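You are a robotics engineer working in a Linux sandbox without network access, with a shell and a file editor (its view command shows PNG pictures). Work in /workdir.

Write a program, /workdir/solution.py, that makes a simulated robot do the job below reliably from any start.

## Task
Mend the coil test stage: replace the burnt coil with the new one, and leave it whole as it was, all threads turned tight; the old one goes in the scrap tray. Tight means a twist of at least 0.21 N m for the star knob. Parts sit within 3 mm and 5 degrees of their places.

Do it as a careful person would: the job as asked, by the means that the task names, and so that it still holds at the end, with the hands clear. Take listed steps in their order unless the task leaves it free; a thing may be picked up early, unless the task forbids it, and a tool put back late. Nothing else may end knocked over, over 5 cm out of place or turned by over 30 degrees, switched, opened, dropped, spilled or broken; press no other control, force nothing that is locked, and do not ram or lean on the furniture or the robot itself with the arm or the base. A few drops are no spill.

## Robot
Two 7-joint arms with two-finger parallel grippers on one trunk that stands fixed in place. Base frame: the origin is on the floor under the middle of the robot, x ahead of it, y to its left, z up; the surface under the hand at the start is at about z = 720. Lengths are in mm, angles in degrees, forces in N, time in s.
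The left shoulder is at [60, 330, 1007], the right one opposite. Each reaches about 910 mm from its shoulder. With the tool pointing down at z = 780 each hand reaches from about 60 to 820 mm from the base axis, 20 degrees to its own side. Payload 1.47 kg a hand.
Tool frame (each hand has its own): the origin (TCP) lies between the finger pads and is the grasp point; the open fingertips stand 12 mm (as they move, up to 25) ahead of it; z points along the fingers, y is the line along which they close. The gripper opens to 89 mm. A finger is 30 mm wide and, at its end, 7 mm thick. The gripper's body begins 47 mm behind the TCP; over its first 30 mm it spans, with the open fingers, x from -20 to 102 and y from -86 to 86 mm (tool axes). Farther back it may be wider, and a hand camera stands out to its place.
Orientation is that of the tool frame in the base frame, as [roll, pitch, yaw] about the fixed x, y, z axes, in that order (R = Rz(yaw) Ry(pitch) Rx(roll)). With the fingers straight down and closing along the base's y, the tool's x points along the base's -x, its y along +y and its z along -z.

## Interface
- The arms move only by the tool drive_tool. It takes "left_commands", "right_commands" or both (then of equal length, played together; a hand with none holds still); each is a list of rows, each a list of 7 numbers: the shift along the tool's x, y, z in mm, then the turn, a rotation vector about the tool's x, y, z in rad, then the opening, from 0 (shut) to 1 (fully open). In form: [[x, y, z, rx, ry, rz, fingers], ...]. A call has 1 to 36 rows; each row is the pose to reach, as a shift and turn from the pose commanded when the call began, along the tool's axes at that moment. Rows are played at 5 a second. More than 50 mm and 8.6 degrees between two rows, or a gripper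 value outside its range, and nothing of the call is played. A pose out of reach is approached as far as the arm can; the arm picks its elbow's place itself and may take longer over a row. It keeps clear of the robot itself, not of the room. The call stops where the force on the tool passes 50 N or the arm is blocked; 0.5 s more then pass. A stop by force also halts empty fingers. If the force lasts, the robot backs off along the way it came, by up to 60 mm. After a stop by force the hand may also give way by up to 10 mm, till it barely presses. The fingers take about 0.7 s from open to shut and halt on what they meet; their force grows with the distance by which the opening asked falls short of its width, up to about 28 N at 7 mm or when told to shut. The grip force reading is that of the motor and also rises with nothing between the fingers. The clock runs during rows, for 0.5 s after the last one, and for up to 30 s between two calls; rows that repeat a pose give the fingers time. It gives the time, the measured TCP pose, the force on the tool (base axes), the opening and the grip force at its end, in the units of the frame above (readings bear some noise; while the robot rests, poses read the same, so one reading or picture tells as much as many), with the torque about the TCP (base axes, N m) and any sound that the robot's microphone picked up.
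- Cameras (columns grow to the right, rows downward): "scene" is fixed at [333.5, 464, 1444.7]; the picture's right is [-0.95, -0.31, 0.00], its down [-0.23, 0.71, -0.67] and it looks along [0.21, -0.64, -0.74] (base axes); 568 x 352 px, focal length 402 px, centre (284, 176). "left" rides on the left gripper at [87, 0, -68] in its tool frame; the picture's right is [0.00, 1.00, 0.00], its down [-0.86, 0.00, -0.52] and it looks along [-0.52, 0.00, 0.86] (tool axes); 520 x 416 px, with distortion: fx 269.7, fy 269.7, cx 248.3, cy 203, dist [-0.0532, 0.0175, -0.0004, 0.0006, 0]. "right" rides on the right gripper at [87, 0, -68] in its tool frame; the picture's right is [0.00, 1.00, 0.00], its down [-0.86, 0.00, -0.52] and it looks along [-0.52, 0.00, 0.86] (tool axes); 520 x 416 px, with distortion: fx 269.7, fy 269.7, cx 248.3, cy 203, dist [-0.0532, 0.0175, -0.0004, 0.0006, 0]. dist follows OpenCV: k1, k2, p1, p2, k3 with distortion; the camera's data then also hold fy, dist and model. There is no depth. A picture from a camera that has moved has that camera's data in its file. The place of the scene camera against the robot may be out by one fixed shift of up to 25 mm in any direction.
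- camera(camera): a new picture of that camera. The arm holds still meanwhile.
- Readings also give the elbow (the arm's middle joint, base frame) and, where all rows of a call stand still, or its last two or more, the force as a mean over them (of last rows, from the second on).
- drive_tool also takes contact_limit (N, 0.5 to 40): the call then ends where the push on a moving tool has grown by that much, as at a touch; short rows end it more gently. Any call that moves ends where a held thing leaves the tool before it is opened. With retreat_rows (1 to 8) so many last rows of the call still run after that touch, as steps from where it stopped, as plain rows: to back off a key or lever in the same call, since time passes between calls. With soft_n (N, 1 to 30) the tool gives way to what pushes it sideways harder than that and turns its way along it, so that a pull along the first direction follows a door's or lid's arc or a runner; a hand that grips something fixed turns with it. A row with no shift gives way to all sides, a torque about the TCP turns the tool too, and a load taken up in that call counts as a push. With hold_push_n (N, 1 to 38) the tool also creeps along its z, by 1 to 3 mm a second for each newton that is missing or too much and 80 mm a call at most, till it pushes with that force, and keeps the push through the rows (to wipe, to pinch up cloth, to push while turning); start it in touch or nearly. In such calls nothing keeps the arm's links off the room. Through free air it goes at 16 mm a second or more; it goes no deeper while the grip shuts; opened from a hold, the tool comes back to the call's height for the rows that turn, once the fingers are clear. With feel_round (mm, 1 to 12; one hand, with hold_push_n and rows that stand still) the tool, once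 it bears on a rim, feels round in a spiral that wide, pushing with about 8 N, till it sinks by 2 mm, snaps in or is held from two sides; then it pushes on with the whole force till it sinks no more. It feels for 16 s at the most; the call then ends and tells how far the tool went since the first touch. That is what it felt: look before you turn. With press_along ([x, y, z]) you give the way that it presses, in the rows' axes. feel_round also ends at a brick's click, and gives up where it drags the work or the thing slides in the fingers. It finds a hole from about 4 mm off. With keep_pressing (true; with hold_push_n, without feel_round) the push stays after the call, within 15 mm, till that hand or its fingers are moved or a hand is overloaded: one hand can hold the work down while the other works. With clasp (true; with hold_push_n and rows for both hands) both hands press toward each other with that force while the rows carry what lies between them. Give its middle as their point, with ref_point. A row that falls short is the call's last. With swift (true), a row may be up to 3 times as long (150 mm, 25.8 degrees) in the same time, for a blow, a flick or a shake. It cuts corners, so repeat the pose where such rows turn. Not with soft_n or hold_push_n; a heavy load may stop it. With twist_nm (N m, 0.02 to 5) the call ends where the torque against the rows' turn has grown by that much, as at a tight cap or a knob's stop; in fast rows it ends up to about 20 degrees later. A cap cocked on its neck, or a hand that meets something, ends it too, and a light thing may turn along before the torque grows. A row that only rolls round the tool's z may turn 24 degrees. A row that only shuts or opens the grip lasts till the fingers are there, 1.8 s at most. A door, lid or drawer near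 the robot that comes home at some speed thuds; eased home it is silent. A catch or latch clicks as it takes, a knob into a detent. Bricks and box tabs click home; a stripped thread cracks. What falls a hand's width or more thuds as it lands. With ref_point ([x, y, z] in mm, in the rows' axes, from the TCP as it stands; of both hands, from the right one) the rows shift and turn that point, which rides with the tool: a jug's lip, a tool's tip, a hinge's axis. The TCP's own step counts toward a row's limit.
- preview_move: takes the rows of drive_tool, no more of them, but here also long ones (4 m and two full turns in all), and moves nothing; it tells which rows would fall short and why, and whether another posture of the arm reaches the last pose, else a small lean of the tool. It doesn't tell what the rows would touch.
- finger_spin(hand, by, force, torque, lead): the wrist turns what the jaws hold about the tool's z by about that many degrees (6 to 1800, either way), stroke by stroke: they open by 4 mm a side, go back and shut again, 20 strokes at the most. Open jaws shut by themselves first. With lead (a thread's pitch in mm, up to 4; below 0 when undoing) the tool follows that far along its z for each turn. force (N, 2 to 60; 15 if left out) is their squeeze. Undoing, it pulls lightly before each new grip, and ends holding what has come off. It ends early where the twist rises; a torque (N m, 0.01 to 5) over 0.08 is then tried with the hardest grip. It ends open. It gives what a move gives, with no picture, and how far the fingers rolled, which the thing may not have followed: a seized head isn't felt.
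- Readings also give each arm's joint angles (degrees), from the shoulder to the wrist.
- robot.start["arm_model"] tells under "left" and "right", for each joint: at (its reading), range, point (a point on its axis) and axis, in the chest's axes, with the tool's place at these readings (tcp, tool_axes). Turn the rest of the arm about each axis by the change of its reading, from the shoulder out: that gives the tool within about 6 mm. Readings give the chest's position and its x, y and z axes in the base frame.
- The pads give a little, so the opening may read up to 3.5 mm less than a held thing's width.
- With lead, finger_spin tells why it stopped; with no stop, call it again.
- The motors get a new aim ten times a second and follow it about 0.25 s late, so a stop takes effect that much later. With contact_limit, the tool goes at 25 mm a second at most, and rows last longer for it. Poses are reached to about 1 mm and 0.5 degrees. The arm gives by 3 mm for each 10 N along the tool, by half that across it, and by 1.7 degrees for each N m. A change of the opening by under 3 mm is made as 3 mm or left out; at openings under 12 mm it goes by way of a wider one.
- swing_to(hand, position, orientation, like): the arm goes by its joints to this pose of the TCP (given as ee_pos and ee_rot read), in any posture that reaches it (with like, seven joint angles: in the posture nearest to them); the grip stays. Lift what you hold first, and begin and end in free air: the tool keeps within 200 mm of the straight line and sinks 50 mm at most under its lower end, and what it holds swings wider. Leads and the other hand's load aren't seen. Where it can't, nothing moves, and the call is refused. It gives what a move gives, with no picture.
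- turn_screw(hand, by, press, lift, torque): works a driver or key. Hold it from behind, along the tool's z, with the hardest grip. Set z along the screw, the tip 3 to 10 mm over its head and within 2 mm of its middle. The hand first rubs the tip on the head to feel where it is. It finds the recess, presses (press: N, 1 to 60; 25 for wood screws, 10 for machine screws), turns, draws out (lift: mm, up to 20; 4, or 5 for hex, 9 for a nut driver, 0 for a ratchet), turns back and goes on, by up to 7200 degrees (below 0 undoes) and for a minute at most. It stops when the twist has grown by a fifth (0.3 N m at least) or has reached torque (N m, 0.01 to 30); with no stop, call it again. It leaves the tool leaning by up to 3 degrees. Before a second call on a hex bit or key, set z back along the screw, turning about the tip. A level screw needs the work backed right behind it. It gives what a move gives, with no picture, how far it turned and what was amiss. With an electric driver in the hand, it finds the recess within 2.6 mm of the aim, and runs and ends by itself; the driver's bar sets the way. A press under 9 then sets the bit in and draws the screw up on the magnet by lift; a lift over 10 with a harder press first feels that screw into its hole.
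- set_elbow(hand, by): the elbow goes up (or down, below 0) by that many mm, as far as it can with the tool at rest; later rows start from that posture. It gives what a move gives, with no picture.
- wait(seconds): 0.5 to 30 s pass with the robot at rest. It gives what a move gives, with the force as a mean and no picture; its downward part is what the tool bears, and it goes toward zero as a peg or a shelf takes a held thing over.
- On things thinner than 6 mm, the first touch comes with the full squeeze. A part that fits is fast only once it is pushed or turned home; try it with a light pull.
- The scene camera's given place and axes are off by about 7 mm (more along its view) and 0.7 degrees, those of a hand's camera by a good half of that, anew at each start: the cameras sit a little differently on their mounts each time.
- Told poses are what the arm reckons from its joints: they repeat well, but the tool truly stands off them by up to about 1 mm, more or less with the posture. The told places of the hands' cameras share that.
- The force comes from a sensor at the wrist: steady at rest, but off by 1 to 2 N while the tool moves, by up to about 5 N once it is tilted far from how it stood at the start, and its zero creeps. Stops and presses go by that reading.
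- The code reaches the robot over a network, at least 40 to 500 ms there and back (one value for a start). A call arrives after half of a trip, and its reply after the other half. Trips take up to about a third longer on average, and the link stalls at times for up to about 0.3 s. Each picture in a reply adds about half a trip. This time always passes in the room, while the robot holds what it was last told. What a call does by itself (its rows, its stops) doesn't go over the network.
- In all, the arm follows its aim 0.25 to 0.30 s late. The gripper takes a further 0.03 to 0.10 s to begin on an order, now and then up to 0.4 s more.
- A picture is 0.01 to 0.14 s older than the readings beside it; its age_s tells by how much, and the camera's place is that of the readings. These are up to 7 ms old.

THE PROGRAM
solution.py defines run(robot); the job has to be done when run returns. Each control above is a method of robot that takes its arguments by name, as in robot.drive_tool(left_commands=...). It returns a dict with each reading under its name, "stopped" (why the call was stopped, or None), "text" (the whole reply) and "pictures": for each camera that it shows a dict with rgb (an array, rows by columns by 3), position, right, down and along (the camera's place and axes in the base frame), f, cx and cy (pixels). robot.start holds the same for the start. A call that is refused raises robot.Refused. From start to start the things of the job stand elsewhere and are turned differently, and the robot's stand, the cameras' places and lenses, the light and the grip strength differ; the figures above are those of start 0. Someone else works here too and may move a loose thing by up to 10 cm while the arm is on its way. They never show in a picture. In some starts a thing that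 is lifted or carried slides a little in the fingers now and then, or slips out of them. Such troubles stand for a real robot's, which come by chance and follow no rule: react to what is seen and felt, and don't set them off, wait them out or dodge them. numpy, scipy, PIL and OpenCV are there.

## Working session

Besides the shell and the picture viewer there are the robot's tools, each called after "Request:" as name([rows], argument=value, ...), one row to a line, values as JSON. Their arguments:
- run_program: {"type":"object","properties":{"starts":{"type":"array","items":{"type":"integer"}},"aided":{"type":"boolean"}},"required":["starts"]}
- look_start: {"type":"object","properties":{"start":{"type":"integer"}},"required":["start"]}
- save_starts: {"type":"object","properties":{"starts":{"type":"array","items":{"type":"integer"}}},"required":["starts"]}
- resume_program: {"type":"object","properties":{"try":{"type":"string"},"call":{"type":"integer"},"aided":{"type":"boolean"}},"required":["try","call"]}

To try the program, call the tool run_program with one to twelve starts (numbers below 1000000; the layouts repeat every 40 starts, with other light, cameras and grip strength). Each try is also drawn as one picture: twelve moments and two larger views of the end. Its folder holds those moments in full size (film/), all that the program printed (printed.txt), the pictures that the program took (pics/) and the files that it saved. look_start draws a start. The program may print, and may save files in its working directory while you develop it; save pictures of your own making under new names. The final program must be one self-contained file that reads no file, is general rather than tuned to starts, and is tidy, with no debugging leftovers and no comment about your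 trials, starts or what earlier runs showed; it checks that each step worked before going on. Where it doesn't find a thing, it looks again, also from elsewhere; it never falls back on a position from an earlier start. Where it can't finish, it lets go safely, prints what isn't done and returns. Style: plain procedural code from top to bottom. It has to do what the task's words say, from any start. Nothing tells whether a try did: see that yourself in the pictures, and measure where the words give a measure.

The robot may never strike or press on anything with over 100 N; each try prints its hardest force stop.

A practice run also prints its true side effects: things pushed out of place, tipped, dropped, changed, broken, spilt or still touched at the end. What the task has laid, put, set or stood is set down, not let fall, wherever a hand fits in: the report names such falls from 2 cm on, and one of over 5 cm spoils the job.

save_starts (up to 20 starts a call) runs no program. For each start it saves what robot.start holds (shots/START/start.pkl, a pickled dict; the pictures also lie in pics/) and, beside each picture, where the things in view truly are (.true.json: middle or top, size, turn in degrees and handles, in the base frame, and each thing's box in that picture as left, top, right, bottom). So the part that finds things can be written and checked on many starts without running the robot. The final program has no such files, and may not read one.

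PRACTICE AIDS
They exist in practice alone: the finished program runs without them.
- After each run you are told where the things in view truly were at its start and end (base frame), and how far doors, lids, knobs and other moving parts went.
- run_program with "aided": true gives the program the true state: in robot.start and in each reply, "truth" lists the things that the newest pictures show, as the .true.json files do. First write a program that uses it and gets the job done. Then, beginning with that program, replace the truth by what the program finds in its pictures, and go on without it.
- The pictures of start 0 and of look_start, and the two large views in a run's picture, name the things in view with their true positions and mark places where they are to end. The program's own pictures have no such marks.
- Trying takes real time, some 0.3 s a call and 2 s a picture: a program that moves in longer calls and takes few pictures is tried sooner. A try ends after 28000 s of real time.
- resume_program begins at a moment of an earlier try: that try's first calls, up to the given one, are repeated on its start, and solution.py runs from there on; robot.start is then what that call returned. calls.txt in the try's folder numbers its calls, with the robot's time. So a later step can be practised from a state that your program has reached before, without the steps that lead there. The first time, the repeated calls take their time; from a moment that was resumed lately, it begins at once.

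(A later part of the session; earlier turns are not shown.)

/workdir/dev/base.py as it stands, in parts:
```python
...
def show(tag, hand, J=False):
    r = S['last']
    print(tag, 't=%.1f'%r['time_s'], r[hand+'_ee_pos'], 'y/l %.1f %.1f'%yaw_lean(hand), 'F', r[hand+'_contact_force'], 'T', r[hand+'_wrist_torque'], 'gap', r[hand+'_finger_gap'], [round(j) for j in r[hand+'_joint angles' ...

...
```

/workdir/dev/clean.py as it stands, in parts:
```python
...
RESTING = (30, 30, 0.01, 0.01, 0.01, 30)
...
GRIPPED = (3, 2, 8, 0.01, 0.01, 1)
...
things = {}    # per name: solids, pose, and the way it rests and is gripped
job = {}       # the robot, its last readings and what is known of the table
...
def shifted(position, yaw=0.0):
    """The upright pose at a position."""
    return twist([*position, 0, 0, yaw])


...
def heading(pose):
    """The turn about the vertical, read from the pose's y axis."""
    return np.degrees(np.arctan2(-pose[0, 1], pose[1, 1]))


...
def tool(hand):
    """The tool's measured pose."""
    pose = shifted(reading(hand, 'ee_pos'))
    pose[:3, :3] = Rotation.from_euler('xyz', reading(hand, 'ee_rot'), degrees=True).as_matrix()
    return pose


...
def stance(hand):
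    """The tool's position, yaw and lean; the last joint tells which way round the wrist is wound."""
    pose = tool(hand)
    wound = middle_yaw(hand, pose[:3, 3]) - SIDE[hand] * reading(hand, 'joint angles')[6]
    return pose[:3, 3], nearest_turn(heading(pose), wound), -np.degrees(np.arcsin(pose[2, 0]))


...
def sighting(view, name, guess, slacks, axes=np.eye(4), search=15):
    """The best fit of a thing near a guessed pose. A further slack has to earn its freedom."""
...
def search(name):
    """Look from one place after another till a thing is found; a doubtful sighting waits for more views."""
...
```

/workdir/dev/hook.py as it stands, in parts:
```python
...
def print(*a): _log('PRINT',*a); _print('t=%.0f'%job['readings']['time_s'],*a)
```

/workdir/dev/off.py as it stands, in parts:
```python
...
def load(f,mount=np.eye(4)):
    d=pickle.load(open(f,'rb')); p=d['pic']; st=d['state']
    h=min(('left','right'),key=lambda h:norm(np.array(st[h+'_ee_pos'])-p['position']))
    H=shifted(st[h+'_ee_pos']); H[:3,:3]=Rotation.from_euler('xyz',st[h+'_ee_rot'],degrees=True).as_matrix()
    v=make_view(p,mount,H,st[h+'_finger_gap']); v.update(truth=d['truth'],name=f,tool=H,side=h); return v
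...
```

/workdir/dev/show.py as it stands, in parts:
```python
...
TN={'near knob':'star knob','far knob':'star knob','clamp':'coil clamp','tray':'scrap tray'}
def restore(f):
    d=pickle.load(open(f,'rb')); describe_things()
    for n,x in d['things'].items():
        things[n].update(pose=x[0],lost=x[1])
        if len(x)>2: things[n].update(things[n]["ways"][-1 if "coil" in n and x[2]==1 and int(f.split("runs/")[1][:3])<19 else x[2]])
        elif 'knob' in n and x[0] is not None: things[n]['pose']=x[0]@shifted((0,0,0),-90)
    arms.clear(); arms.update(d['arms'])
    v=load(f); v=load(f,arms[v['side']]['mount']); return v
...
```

```bash
cd /workdir; cat dev/stat.py; cat dev/show.py; cat dev/build.sh; cat dev/ed.py; ls dev; ls runs | tail -30
```

```text
import re,glob,sys,ast,numpy as np
for r in sorted(sum([glob.glob(f'/workdir/runs/{p}_*') for p in sys.argv[1:]],[])):
    L=open(r+'/log.txt').read().splitlines(); out={}; stage=None; ts=None
    for l in L:
        m=re.search(r'TRUTH burnt coil (\[.*?\])',l)
        if m and ts is None: ts=np.array(ast.literal_eval(m.group(1)))
        m=re.search(r'LOOK v\d+ (\w+) stage \((\[.*?\])',l)
        if m: stage=np.array(ast.literal_eval(m.group(2))); hand=m.group(1)
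        m=re.search(r'SEE (v\d+) (held True|refit) (new coil|clamp) (\S+) \((\[.*?\]), (\S+),.*TRUE \[\((\[.*?\]), (\S+),',l)
        if m and ts is not None:
            e=np.array(ast.literal_eval(m.group(5))); t=np.array(ast.literal_eval(m.group(7)))
            if np.linalg.norm((t-ts)[:2])<6 and (m.group(2)!='refit' or (m.group(3),'h') in out):
                k=(m.group(3),m.group(2)[0])
                if k[1]=='h': out[k]='%s %s err(%.1f %.1f %.1f) stage(%.1f %.1f)'%(hand[0],m.group(1),*(e-t),*(stage-ts[:2])); out.pop((k[0],'r'),0)
                elif k not in out: out[k]='end true(%d %d) seen(%.1f %.1f)'%(*(t-ts)[:2],*(e[:2]-stage))
    print(r[-12:],'|',out.get(('new coil','h')),out.get(('new coil','r')),'| clamp',(out.get(('clamp','r')) or '')[4:])
# show.py out.png scale ncols start:vNo:name[:spot|refit] ...   draws the sighting with per-point agreement
exec(open('/workdir/dev/off.py').read())
TN={'near knob':'star knob','far knob':'star knob','clamp':'coil clamp','tray':'scrap tray'}
def restore(f):
    d=pickle.load(open(f,'rb')); describe_things()
    for n,x in d['things'].items():
        things[n].update(pose=x[0],lost=x[1])
        if len(x)>2: things[n].update(things[n]["ways"][-1 if "coil" in n and x[2]==1 and int(f.split("runs/")[1][:3])<19 else x[2]])
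        elif 'knob' in n and x[0] is not None: things[n]['pose']=x[0]@shifted((0,0,0),-90)
    arms.clear(); arms.update(d['arms'])
    v=load(f); v=load(f,arms[v['side']]['mount']); return v
def pkl(s,n): return sorted(glob.glob(f'/workdir/runs/*_start{s}/v{int(n):03d}.pkl' if '_' not in s else f'/workdir/runs/{s}/v{int(n):03d}.pkl'))[-1]
if __name__=='__main__':
  ims=[]
  for a in sys.argv[4:]:
    s,n,name,*how=a.split(':'); v=restore(pkl(s,n)); t0=time.time()
    r=(refit if how==['refit'] else spot)(v,name); lines=[]
    print(a,round(r['score'],2),r.get('tilt'),'pose' in r and (r['pose'][:3,3].round(1),round(tilt_of(r['pose']))),[(t['centre'],t['yaw'],t['tilt']) for t in v['truth'] or [] if t['name']==TN.get(name,name)],'%.1fs'%(time.time()-t0))
    if 'pose' in r: lines.append(outline(v,placed(things[name]['solids'],r['pose']),scenery(name)))
    ims.append(draw(v,lines,float(sys.argv[2])))
  mont(ims,int(sys.argv[3]),sys.argv[1])
#!/bin/sh
cd /workdir; cat src/[1-9]_*.py > dev/clean.py
if [ "$1" = clean ]; then cp dev/clean.py solution.py
elif [ "$1" = drop ]; then (cat dev/clean.py dev/hook.py; echo "DROP_SEED=0; DROP_MAX=${5:-4}; DROP_TILT=${6:-2}; DROP_P={'knob':$2,'coil':$3,'lamp':$4}"; cat dev/drop.py) > solution.py
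else cat dev/clean.py dev/hook.py > solution.py; fi
python3 -m pyflakes dev/clean.py 2>/dev/null; python3 -c "import ast;ast.parse(open('/workdir/solution.py').read())"; wc -l dev/clean.py
def sub(path,old,new,count=1):
    path='/workdir/src/'+path; s=open(path).read(); assert s.count(old)>=1,(path,old); open(path,'w').write(s.replace(old,new,count))
def between(path,a,b,new):
    path='/workdir/src/'+path; s=open(path).read(); i=s.index(a); j=s.index(b,i) if b else len(s); open(path,'w').write(s[:i]+new+s[j:])
H,V,A,F,J='1_head.py','2_vision.py','3_arm.py','4_find.py','5_job.py'
R.pkl
a.png
b.png
base.py
bench.py
build.sh
cal0.py
cal1.pkl
cal1.py
clean.py
cmp.py
col0.pkl
col0.py
col1.py
drop.py
e1.py
e2.py
e3.py
e4.py
e5.py
e6.py
e7.py
ed.py
ev.sh
geo0.py
grid.py
hook.py
lg.sh
mkresume.py
mont.py
mounts.pkl
neg.py
neg_0.pkl
neg_1.pkl
neg_2.pkl
neg_5.pkl
neg_6.pkl
neg_7.pkl
o.png
off.py
ortho.py
pos_a.pkl
pos_b.pkl
prof.py
replay.py
scene0.png
scene1.png
scene2.png
scene3.png
scene4.png
show.py
src_v1
src_v2
stat.py
t1.py
t2.py
t3.py
t4.py
t5.py
t6.py
tab.py
tri.py
util.py
weak.py
weak2.py
x1.py
x2.py
018_start205
018_start211
018_start214
019_start211
019_start214
019_start221
019_start226
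019_start233
019_start238
020_start214
020_start221
020_start233
020_start238
020_start243
020_start249
021_start221
022_start221
023_start214
024_start280
024_start281
024_start282
024_start283
024_start284
024_start285
024_start286
024_start287
024_start288
024_start289
024_start290
024_start291
```

```bash
cd /workdir; export OMP_NUM_THREADS=1 OPENBLAS_NUM_THREADS=1; python3 dev/stat.py 024; cat dev/hook.py 2>/dev/null | head -150
```

```text
024_start280 | r v022 err(0.3 1.1 1.9) stage(-0.6 1.6) end true(0 1) seen(0.0 0.6) | clamp true(1 1) seen(0.9 0.8)
024_start281 | l v022 err(0.1 -0.2 -0.7) stage(0.2 0.4) end true(1 1) seen(-0.4 0.3) | clamp true(0 0) seen(0.5 -0.5)
024_start282 | l v022 err(0.8 0.1 1.4) stage(-1.4 -0.4) end true(-1 0) seen(-1.0 0.3) | clamp true(0 0) seen(0.3 0.2)
024_start283 | r v022 err(-0.2 0.4 1.2) stage(-0.8 0.6) end true(0 0) seen(-0.5 0.0) | clamp true(0 1) seen(0.2 0.5)
024_start284 | None None | clamp 
024_start285 | l v022 err(-1.9 0.3 -0.6) stage(-0.7 0.5) end true(2 1) seen(0.2 0.9) | clamp true(1 0) seen(0.6 0.0)
024_start286 | l v023 err(-1.3 -0.3 -0.2) stage(-0.6 0.5) end true(1 0) seen(0.8 0.0) | clamp true(1 0) seen(0.7 -0.3)
024_start287 | r v024 err(-1.3 0.7 -1.3) stage(0.1 0.8) end true(2 1) seen(0.8 0.6) | clamp true(1 1) seen(1.0 0.4)
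024_start288 | r v022 err(0.3 0.2 0.3) stage(-0.1 0.5) end true(0 0) seen(-0.6 -0.3) | clamp true(1 1) seen(0.9 0.3)
024_start289 | l v022 err(0.3 -0.3 -0.2) stage(0.4 0.2) end true(1 0) seen(0.4 -0.3) | clamp true(0 0) seen(0.5 -0.3)
024_start290 | r v029 err(0.6 -1.0 0.5) stage(0.5 -0.5) end true(0 1) seen(-0.8 0.1) | clamp true(1 1) seen(1.2 0.5)
024_start291 | l v022 err(0.7 0.0 1.4) stage(-0.1 -0.1) end true(-1 0) seen(-1.3 -0.3) | clamp true(0 0) seen(-0.2 0.2)


# ---- development hooks
import pickle as _pk, time as _tm, traceback as _tb
_LOG=[]; _n=[0]; _T={}
def _log(*a):
    s='%6.1f '%job['readings']['time_s']+' '.join(str(x) for x in a); _LOG.append(s)
    with open('log.txt','a') as f: f.write(s+'\n')
def _r(x,n=1): return np.round(np.asarray(x,float),n).tolist()
_command=command
def command(control,**kw):
    r=_command(control,**kw)
    for k in r:
        if 'out of reach' in k or 'sound' in k or 'heard' in k: _log('!!!',k,r[k])
    held=[a['holds'] for a in arms.values() if a['holds']]
    for t in r.get('truth') or []:
        key=t['name']
        if key in ('new coil','burnt coil','coil clamp','scrap tray','star knob'):
            old=_T.setdefault(key,[]); c=np.array([*t['centre'],t['tilt']])
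            if min([norm(o-c) for o in old[-(6 if key=='star knob' else 1):]],default=9)>3:
                old.append(c)
                if not (held and held[0][-4:] in key and t['tilt']<4) or 'left the' in (r.get('stopped') or ''): _log('    TRUTH',key,t['centre'],t['yaw'],t['tilt'],'held',held)
            elif key=='star knob':
                i=int(np.argmin([norm(o-c) for o in old])); old.append(old.pop(i))
    if control=='camera':
        _n[0]+=1; job['truth']=r.get('truth')
        _pk.dump({'pic':r['pictures'][kw['camera']],'truth':r.get('truth'),'state':{k:v for k,v in job['readings'].items() if k not in('pictures','truth','text')},
                  'things':{n:(t['pose'],t['lost'],[w['turn'] for w in t['ways']].index(t['turn'])) for n,t in things.items()},'arms':arms},open('v%03d.pkl'%_n[0],'wb'))
    elif control!='wait':
        h=kw.get('hand') or ('left' if 'left_commands' in kw else 'right'); fr=[f.name for f in _tb.extract_stack()[-8:-1] if not f.name.startswith('_') and f.name not in('drive','command')]
        _log('/'.join(fr[-3:]),h[0],_r(reading(h,'ee_pos')),'y%.1f l%.1f'%stance(h)[1:],'g%.1f'%reading(h,'finger_gap'),'F',_r(reading(h,'contact_force')),'Tz',reading(h,'wrist_torque')[2],'J',[int(j) for j in reading(h,'joint angles')],(r['stopped'] or '')[:75])
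    return r
def _tell(tag,name,found,t0):
    P=found.get('pose'); tn={'near knob':'star knob','far knob':'star knob','clamp':'coil clamp','tray':'scrap tray'}.get(name,name)
    T=[t for t in job.get('truth') or [] if t['name']==tn]
    if P is not None and T: T=[min(T,key=lambda t:norm(np.array(t['centre'])-P[:3,3]))]
    _log('  SEE v%03d'%_n[0],tag,name,'%.2f'%found['score'],'' if P is None else (_r(P[:3,3]),_r(heading(P)),'tilt',_r(tilt_of(P))),'TRUE',[(t['centre'],t['yaw'],t['tilt']) for t in T],'%.1fs'%(_tm.process_time()-t0))
_look=look
def look(hand):
    t0=_tm.process_time()
    try: return _look(hand)
    finally:
        _log('LOOK v%03d'%_n[0],hand,'stage',None if things['stage']['pose'] is None else (_r(place('stage')[:2]),_r(heading(things['stage']['pose']),2)))
        if arms[hand]['holds']: _tell('held %s'%arms[hand].get('sees_load'),arms[hand]['holds'],things[arms[hand]['holds']],t0)
def _wrap(f):
    def _g(view,name):
        t0=_tm.process_time(); found=f(view,name); _tell(f.__name__,name,found,t0); return found
    return _g
refit=_wrap(refit); spot=_wrap(spot)
_plan=plan_grasp
def plan_grasp(name,goal):
    t0=_tm.process_time(); r=_plan(name,goal); _log('  PLAN',name,r[0],_r(r[1]),r[2],'way',things[name]['tilt'],'%.1fs'%(_tm.process_time()-t0)); return r
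_print=print
def print(*a): _log('PRINT',*a); _print('t=%.0f'%job['readings']['time_s'],*a)
```

```bash
cd /workdir; export OMP_NUM_THREADS=1 OPENBLAS_NUM_THREADS=1; cat dev/off.py; cat > dev/held.py <<'EOF'
exec(open('/workdir/dev/show.py').read().split("if __name__")[0])
import re,ast
for r in sorted(sum([glob.glob(f'/workdir/runs/{p}_*') for p in sys.argv[1:]],[])):
    if not glob.glob(r+'/log.txt'): continue
    L=open(r+'/log.txt').read()
    m=re.search(r'TRUTH burnt coil (\[.*?\])',L)
    if not m: continue
    ts=np.array(ast.literal_eval(m.group(1)))
    for m in re.finditer(r'SEE v(\d+) held True new coil',L):
        f=r+'/v%s.pkl'%m.group(1)
        try: v=restore(f)
        except Exception as e: print(r,e); continue
        T=[t for t in v['truth'] or [] if t['name']=='new coil']
        if not T or norm((np.array(T[0]['centre'])-ts)[:2])>8: continue
        t=np.array(T[0]['centre']); P=things['new coil']['pose']; axes=shifted((0,0,0),heading(v['told']))
        d=pickle.load(open(f,'rb')); hand=v['side']; job['readings']=d['state']
        axes=shifted((0,0,0),heading(tool(hand)))
        out=[]
        for sl in ((0.01,2,0.01,.01,.01,1),(0.3,2,8,.01,.01,1),(3,2,0.3,.01,.01,1),GRIPPED):
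            s=sighting(v,'new coil',P,[sl],axes,24); out.append('%s %.2f'%((s['pose'][:3,3]-t).round(1),s['score']))
        st=sighting(v,'stage',things['stage']['pose'],[RESTING],search=12)
        print(r[-12:],hand[0],m.group(1),'stage',(st['pose'][:2,3]-ts[:2]).round(1),'prior',(P[:3,3]-t).round(1),'|',' | '.join(out))
EOF
python3 dev/held.py 024 020 019 018 017 016
```

```text
import sys,os,pickle,time,glob
exec(''.join(open(f).read() for f in sorted(glob.glob('/workdir/src/[1-9]_*.py'))))
describe_things()
def load(f,mount=np.eye(4)):
    d=pickle.load(open(f,'rb')); p=d['pic']; st=d['state']
    h=min(('left','right'),key=lambda h:norm(np.array(st[h+'_ee_pos'])-p['position']))
    H=shifted(st[h+'_ee_pos']); H[:3,:3]=Rotation.from_euler('xyz',st[h+'_ee_rot'],degrees=True).as_matrix()
    v=make_view(p,mount,H,st[h+'_finger_gap']); v.update(truth=d['truth'],name=f,tool=H,side=h); return v
def tru(v,name):
    out=[]
    for t in v['truth'] or []:
        if t['name']==name: out.append(shifted(t['centre'],t['yaw']+(0 if name=='star knob' else 90)))
    return out
def on_stage(names=('burnt coil','clamp','near knob','far knob')):
    return [s for n in names for s in placed(things[n]['solids'],shifted(things[n]['seat']))]
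def draw(v,lines,sc=1.8):
    im=cv2.resize(v['rgb'].astype(np.uint8)[:,:,::-1],None,fx=sc,fy=sc,interpolation=cv2.INTER_CUBIC)
    for c in lines:
        if not len(c['pixels']): continue
        a=agreement(v,c,np.array([-0.6,0,0.6])[None,:,None]*c['normals'][:,None]).max(1)
        for u,k in zip(c['pixels'],a): cv2.circle(im,tuple(int(round(x*16)) for x in (u+.5)*sc-.5),20,(0,255,0) if k>.5 else (255,0,255),-1,cv2.LINE_AA,4)
    cv2.putText(im,v.get('name','')[-36:],(5,14),0,0.45,(0,255,255),1)
    return im
def mont(ims,nc,out):
    ims=list(ims)
    while len(ims)%nc: ims.append(ims[0]*0)
    cv2.imwrite(out,np.vstack([np.hstack(ims[i:i+nc]) for i in range(0,len(ims),nc)]))
def err(T,G,per=180): return (T[:3,3]-G[:3,3]).round(1),round(float(nearest_turn(heading(T)-heading(G),0,per)),1)
017_start202 l 049 stage [-0.6  0.1] prior [ 0.3 -0.3  0. ] | [0.3 0.  0. ] 0.79 | [0.3 0.  0.5] 0.83 | [-0. -0.  0.] 0.82 | [ 1.2 -0.1  1.3] 0.82
017_start205 l 043 stage [-0.9 -0.2] prior [-0.8 -0.1 -0.4] | [-0.8 -0.4 -0.4] 0.71 | [-0.8 -0.3  0.6] 0.79 | [-1.5 -0.7 -0.4] 0.74 | [-0.2 -0.2  1. ] 0.76
018_start200 r 048 stage [ 0.1 -0.9] prior [-0.8 -1.5 -0.1] | [-0.8 -1.4 -0.1] 0.89 | [-0.9 -1.4 -0.1] 0.89 | [-0.9 -1.4 -0.1] 0.89 | [-1.2 -1.3 -0.5] 0.88
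018_start205 r 030 stage [0.5 0.4] prior [ 1.   0.4 -0.1] | [ 1.   0.4 -0.1] 0.67 | [0.9 0.8 1.7] 0.83 | [-0.5  0.5 -0.1] 0.85 | [-0.6  0.5 -0.4] 0.84
018_start205 l 033 stage [-1.  -0.3] prior [-1.4 -0.3  0.3] | [-1.4 -0.6  0.3] 0.83 | [-1.4 -0.9 -0.5] 0.77 | [-0.7 -0.6  0.3] 0.81 | [-0.2 -0.4  1. ] 0.83
019_start211 r 063 stage [-0.4  0.1] prior [ 0.7 -0.8  1.5] | [ 0.7 -0.7  1.5] 0.87 | [ 0.6 -0.7  0.9] 0.89 | [ 1.2 -0.8  1.5] 0.89 | [ 0.2 -0.7  0.3] 0.89
019_start226 r 030 stage [-0.7 -0.1] prior [-0.6  0.5 -0.5] | [-0.6 -0.4 -0.5] 0.88 | [-0.6 -0.4 -0.4] 0.89 | [-0.5 -0.4 -0.5] 0.88 | [ 0.3 -0.1  1.1] 0.86
020_start221 r 030 stage [0.5 1.2] prior [-0.5 -0.4 -0.1] | [-0.5  0.9 -0.1] 0.90 | [-0.4  1.  -0.2] 0.90 | [-0.2  1.  -0. ] 0.89 | [0.2 1.  0.4] 0.89
020_start233 r 037 stage [-0.6 -0.7] prior [-1.  -0.7  2.1] | [-1.  -1.2  2.1] 0.72 | [-1.  -1.5  0.4] 0.83 | [ 0.9 -1.1  2.1] 0.81 | [-0.2 -1.7  0.9] 0.81
020_start238 r 034 stage [-1.6 -0. ] prior [-2.5  0.4 -0.6] | [-2.5  0.  -0.6] 0.97 | [-2.5  0.  -0.5] 0.97 | [-2.3  0.  -0.6] 0.96 | [-1.6  0.4  0.8] 0.96
020_start243 r 039 stage [0.3 0.3] prior [ 0.7  0.3 -0.8] | [ 0.7  0.  -0.8] 0.70 | [0.7 0.7 1. ] 0.77 | [-0.4  0.2 -0.8] 0.71 | [1.3 0.8 1.4] 0.75
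020_start249 r 034 stage [ 0.9 -0.5] prior [ 0.3 -0.5 -0.4] | [ 0.3 -0.1 -0.4] 0.87 | [ 0.3 -0.1 -0.4] 0.87 | [ 0.  -0.1 -0.4] 0.88 | [-0.6 -0.3 -1.2] 0.86
024_start280 r 022 stage [-0.6  1.6] prior [ 0.7  0.3 -0.6] | [ 0.7  0.9 -0.6] 0.71 | [0.7 1.1 2.6] 0.85 | [-1.4  0.9 -0.5] 0.81 | [0.3 1.1 2.1] 0.85
024_start281 l 022 stage [0.2 0.4] prior [ 0.2  0.9 -0.4] | [ 0.2 -0.4 -0.4] 0.89 | [ 0.2 -0.3 -0.6] 0.89 | [ 0.3 -0.3 -0.4] 0.89 | [ 0.2 -0.3 -0.6] 0.89
024_start282 l 022 stage [-1.4 -0.4] prior [-0.9  0.3 -1.1] | [-0.9 -0.5 -1.1] 0.71 | [-0.9 -0.7 -0.3] 0.77 | [-1.8 -0.5 -1.1] 0.78 | [-0.6 -0.6 -0.1] 0.78
024_start283 r 022 stage [-0.8  0.6] prior [-0.4 -0.6 -0.5] | [-0.4  0.2 -0.5] 0.80 | [-0.4  0.4  1.1] 0.88 | [-1.5  0.  -0.5] 0.86 | [-0.3  0.4  1.2] 0.88
024_start285 l 022 stage [-0.7  0.5] prior [-1.   0.1  0.1] | [-1.   0.3  0.1] 0.83 | [-1.   0.3  0.3] 0.85 | [-1.4  0.3  0.1] 0.85 | [-1.9  0.3 -0.5] 0.81
024_start286 l 023 stage [-0.6  0.5] prior [ 0.1 -0.6 -0.3] | [ 0.1 -0.1 -0.3] 0.75 | [ 0.1 -0.5  1.1] 0.84 | [-1.4 -0.2 -0.3] 0.83 | [-1.2 -0.2 -0.1] 0.84
024_start287 r 024 stage [0.1 0.8] prior [0.8 0.7 0.1] | [0.8 1.2 0.1] 0.84 | [0.8 1.2 0.5] 0.87 | [-0.1  1.1  0.1] 0.88 | [-1.3  0.7 -1.3] 0.87
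024_start288 r 022 stage [-0.2  0.5] prior [ 1.6 -1.1 -0.2] | [ 1.6  0.3 -0.2] 0.79 | [1.5 0.2 1.2] 0.86 | [-0.1  0.1 -0.2] 0.86 | [0.2 0.1 0.2] 0.86
024_start289 l 022 stage [0.4 0.2] prior [ 1.3 -0.3 -0.1] | [ 1.3 -0.3 -0.1] 0.73 | [ 1.3 -0.7  1.6] 0.82 | [ 0.4 -0.3 -0.1] 0.78 | [ 0.4 -0.3 -0.1] 0.77
024_start290 r 029 stage [ 0.5 -0.5] prior [-1.5 -0.1 -0.3] | [-1.5 -1.  -0.3] 0.82 | [-1.4 -0.6 -1.7] 0.81 | [-0.  -0.9 -0.2] 0.84 | [ 0.5 -1.   0.4] 0.85
024_start291 l 022 stage [-0.1 -0.1] prior [ 0.2  0.1 -0.8] | [ 0.2  0.1 -0.8] 0.78 | [ 0.2 -0.   0.9] 0.94 | [-0.8 -0.  -0.8] 0.92 | [0.8 0.1 1.6] 0.91
```

```bash
cd /workdir; export OMP_NUM_THREADS=1 OPENBLAS_NUM_THREADS=1; cat > dev/slide.py <<'EOF'
exec(open('/workdir/dev/show.py').read().split("if __name__")[0])
import re,ast
for r in sorted(glob.glob('/workdir/runs/0*_*')):
    if not glob.glob(r+'/log.txt'): continue
    L=open(r+'/log.txt').read()
    for m in re.finditer(r'SEE v(\d+) held (\w+) ([a-z]+ ?[a-z]*) (\d\.\d\d)',L):
        name=m.group(3)
        try: d=pickle.load(open(r+'/v%s.pkl'%m.group(1),'rb'))
        except Exception as e: continue
        T=[t for t in d['truth'] or [] if t['name']==TN.get(name,name)]
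        if not T or 'things' not in d: continue
        P=d['things'][name][0]; t=min(T,key=lambda t:norm(np.array(t['centre'])-P[:3,3]))
        job['readings']=d['state']; hand=[h for h in d['arms'] if d['arms'][h]['holds']==name][0]
        e=tool(hand)[:3,:3].T@(np.array(t['centre'])-P[:3,3])
        if norm(e)>2.8: print(r[-12:],m.group(1),name,m.group(2),m.group(4),'true-prior in tool axes',e.round(1),'tilt',t['tilt'],'lean',round(stance(hand)[2]))
EOF
python3 dev/slide.py
```

```text
018_start200 051 clamp True 0.96 true-prior in tool axes [-0.2 -1.5  3.2] tilt 0 lean 0
024_start287 021 burnt coil True 0.93 true-prior in tool axes [-4.3  1.   1.5] tilt 4 lean -4
024_start290 032 clamp True 0.96 true-prior in tool axes [-0.5  0.2  2.9] tilt 0 lean 0
```

```bash
cd /workdir; export OMP_NUM_THREADS=1 OPENBLAS_NUM_THREADS=1; cp -r src dev/src_v3; grep -E "PLAN|PRINT|TRUTH|SEE" runs/024_start284/log.txt | sed -n '30,75p' | cut -c1-210; python3 dev/show.py dev/o.png 1.6 2 "024_start284:23:new coil" "024_start284:25:new coil"
```

```text
 410.1   SEE v020 refit burnt coil 0.93 ([548.5, 347.3, 749.0], 0.3, 'tilt', 0.0) TRUE [([549.0, 347.0, 749.0], -90.0, 0)] 0.1s
 410.1   PLAN new coil left 127.3 0 way 0.0 0.0s
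 418.4   SEE v021 refit new coil 0.85 ([482.4, -137.3, 745.0], 127.8, 'tilt', 0.0) TRUE [([482.0, -138.0, 745.0], 38.0, 0)] 0.0s
 432.2     TRUTH new coil [633.0, 103.0, 767.0] 10.0 103 held ['new coil']
 434.0 PRINT Trouble: the new coil slipped out of the fingers.
 438.1   SEE v022 refit clamp 0.96 ([435.4, 103.7, 733.0], -0.2, 'tilt', 0.0) TRUE [([435.0, 102.0, 733.0], -90.0, 0)] 0.0s
 438.1   SEE v022 refit near knob 0.93 ([474.0, 11.8, 729.0], -167.0, 'tilt', 0.0) TRUE [([475.0, 11.0, 729.0], -152.0, 0)] 0.1s
 438.1   SEE v022 refit far knob 0.95 ([475.3, 193.5, 729.0], 179.4, 'tilt', 0.0) TRUE [([476.0, 192.0, 729.0], -163.0, 0)] 0.1s
 438.1   SEE v022 spot new coil 0.93 ([633.6, 103.7, 769.2], 100.1, 'tilt', 15.1) TRUE [([633.0, 103.0, 767.0], 10.0, 103)] 5.0s
 438.1   PLAN new coil left 22.9 24 way 22.5 1.3s
 453.4   SEE v023 refit new coil 0.91 ([633.7, 103.7, 767.0], 100.1, 'tilt', 15.5) TRUE [([633.0, 103.0, 767.0], 10.0, 103)] 0.1s
 463.2     TRUTH new coil [634.0, 106.0, 769.0] 17.0 96 held []
 464.7     TRUTH new coil [633.0, 104.0, 768.0] 9.0 102 held ['new coil']
 466.9     TRUTH new coil [634.0, 99.0, 768.0] 0.0 122 held []
 466.9 PRINT Trouble: the new coil slipped out of the fingers.
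 474.9   SEE v024 refit clamp 0.96 ([435.6, 103.4, 733.0], 0.1, 'tilt', 0.0) TRUE [([435.0, 102.0, 733.0], -90.0, 0)] 0.0s
 474.9   SEE v024 refit near knob 0.92 ([473.9, 11.5, 729.0], -170.0, 'tilt', 0.0) TRUE [([475.0, 11.0, 729.0], -152.0, 0)] 0.1s
 474.9   SEE v024 refit far knob 0.93 ([475.3, 193.8, 729.0], -180.0, 'tilt', 0.0) TRUE [([476.0, 192.0, 729.0], -163.0, 0)] 0.1s
 474.9   SEE v024 spot new coil 0.91 ([636.1, 99.7, 771.7], 89.7, 'tilt', 14.6) TRUE [([634.0, 99.0, 768.0], 0.0, 122)] 5.5s
 474.9   PLAN new coil left 89.7 -26 way 0.0 0.3s
 488.2   SEE v025 refit new coil 0.88 ([634.8, 98.4, 771.7], 88.5, 'tilt', 14.6) TRUE [([634.0, 99.0, 768.0], 0.0, 122)] 0.1s
 493.2 PRINT Trouble: the left hand met something on its way down.
 493.2   PLAN new coil left 268.5 0 way 0.0 0.3s
 502.9   SEE v026 refit new coil 0.96 ([634.8, 103.0, 771.7], 88.4, 'tilt', 14.6) TRUE [([634.0, 99.0, 768.0], 0.0, 122)] 0.1s
 507.5 PRINT Trouble: the left hand met something on its way down.
 507.5   PLAN new coil left 88.4 -26 way 0.0 0.3s
 517.0   SEE v027 refit new coil 0.91 ([634.7, 98.8, 771.7], 87.3, 'tilt', 14.6) TRUE [([634.0, 99.0, 768.0], 0.0, 122)] 0.1s
 522.2 PRINT Trouble: the left hand met something on its way down.
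 522.2   PLAN new coil left 267.3 0 way 0.0 0.3s
 531.7   SEE v028 refit new coil 0.94 ([634.7, 102.8, 771.7], 88.2, 'tilt', 14.6) TRUE [([634.0, 99.0, 768.0], 0.0, 122)] 0.1s
 536.4 PRINT Trouble: the left hand met something on its way down.
 536.4   PLAN new coil left 88.2 -26 way 0.0 0.3s
 545.8   SEE v029 refit new coil 0.93 ([634.8, 98.6, 771.7], 88.9, 'tilt', 14.6) TRUE [([634.0, 99.0, 768.0], 0.0, 122)] 0.1s
 550.7 PRINT Trouble: the left hand met something on its way down.
 550.7   PLAN new coil left 268.9 0 way 0.0 0.3s
 560.5   SEE v030 refit new coil 0.95 ([634.8, 102.9, 771.7], 88.1, 'tilt', 14.6) TRUE [([634.0, 99.0, 768.0], 0.0, 122)] 0.1s
 565.2 PRINT Trouble: the left hand met something on its way down.
 579.8 PRINT Not done: seat the new coil; put the clamp back; screw the far knob tight; screw the near knob tight.
024_start284:23:new coil 0.91 0.0 (array([633.7, 103.7, 766.9]), 15) [([633.0, 103.0, 767.0], 10.0, 103)] 3.6s
024_start284:25:new coil 0.94 35.0 (array([635.1,  98.9, 769. ]), 17) [([634.0, 99.0, 768.0], 0.0, 122)] 3.5s
```

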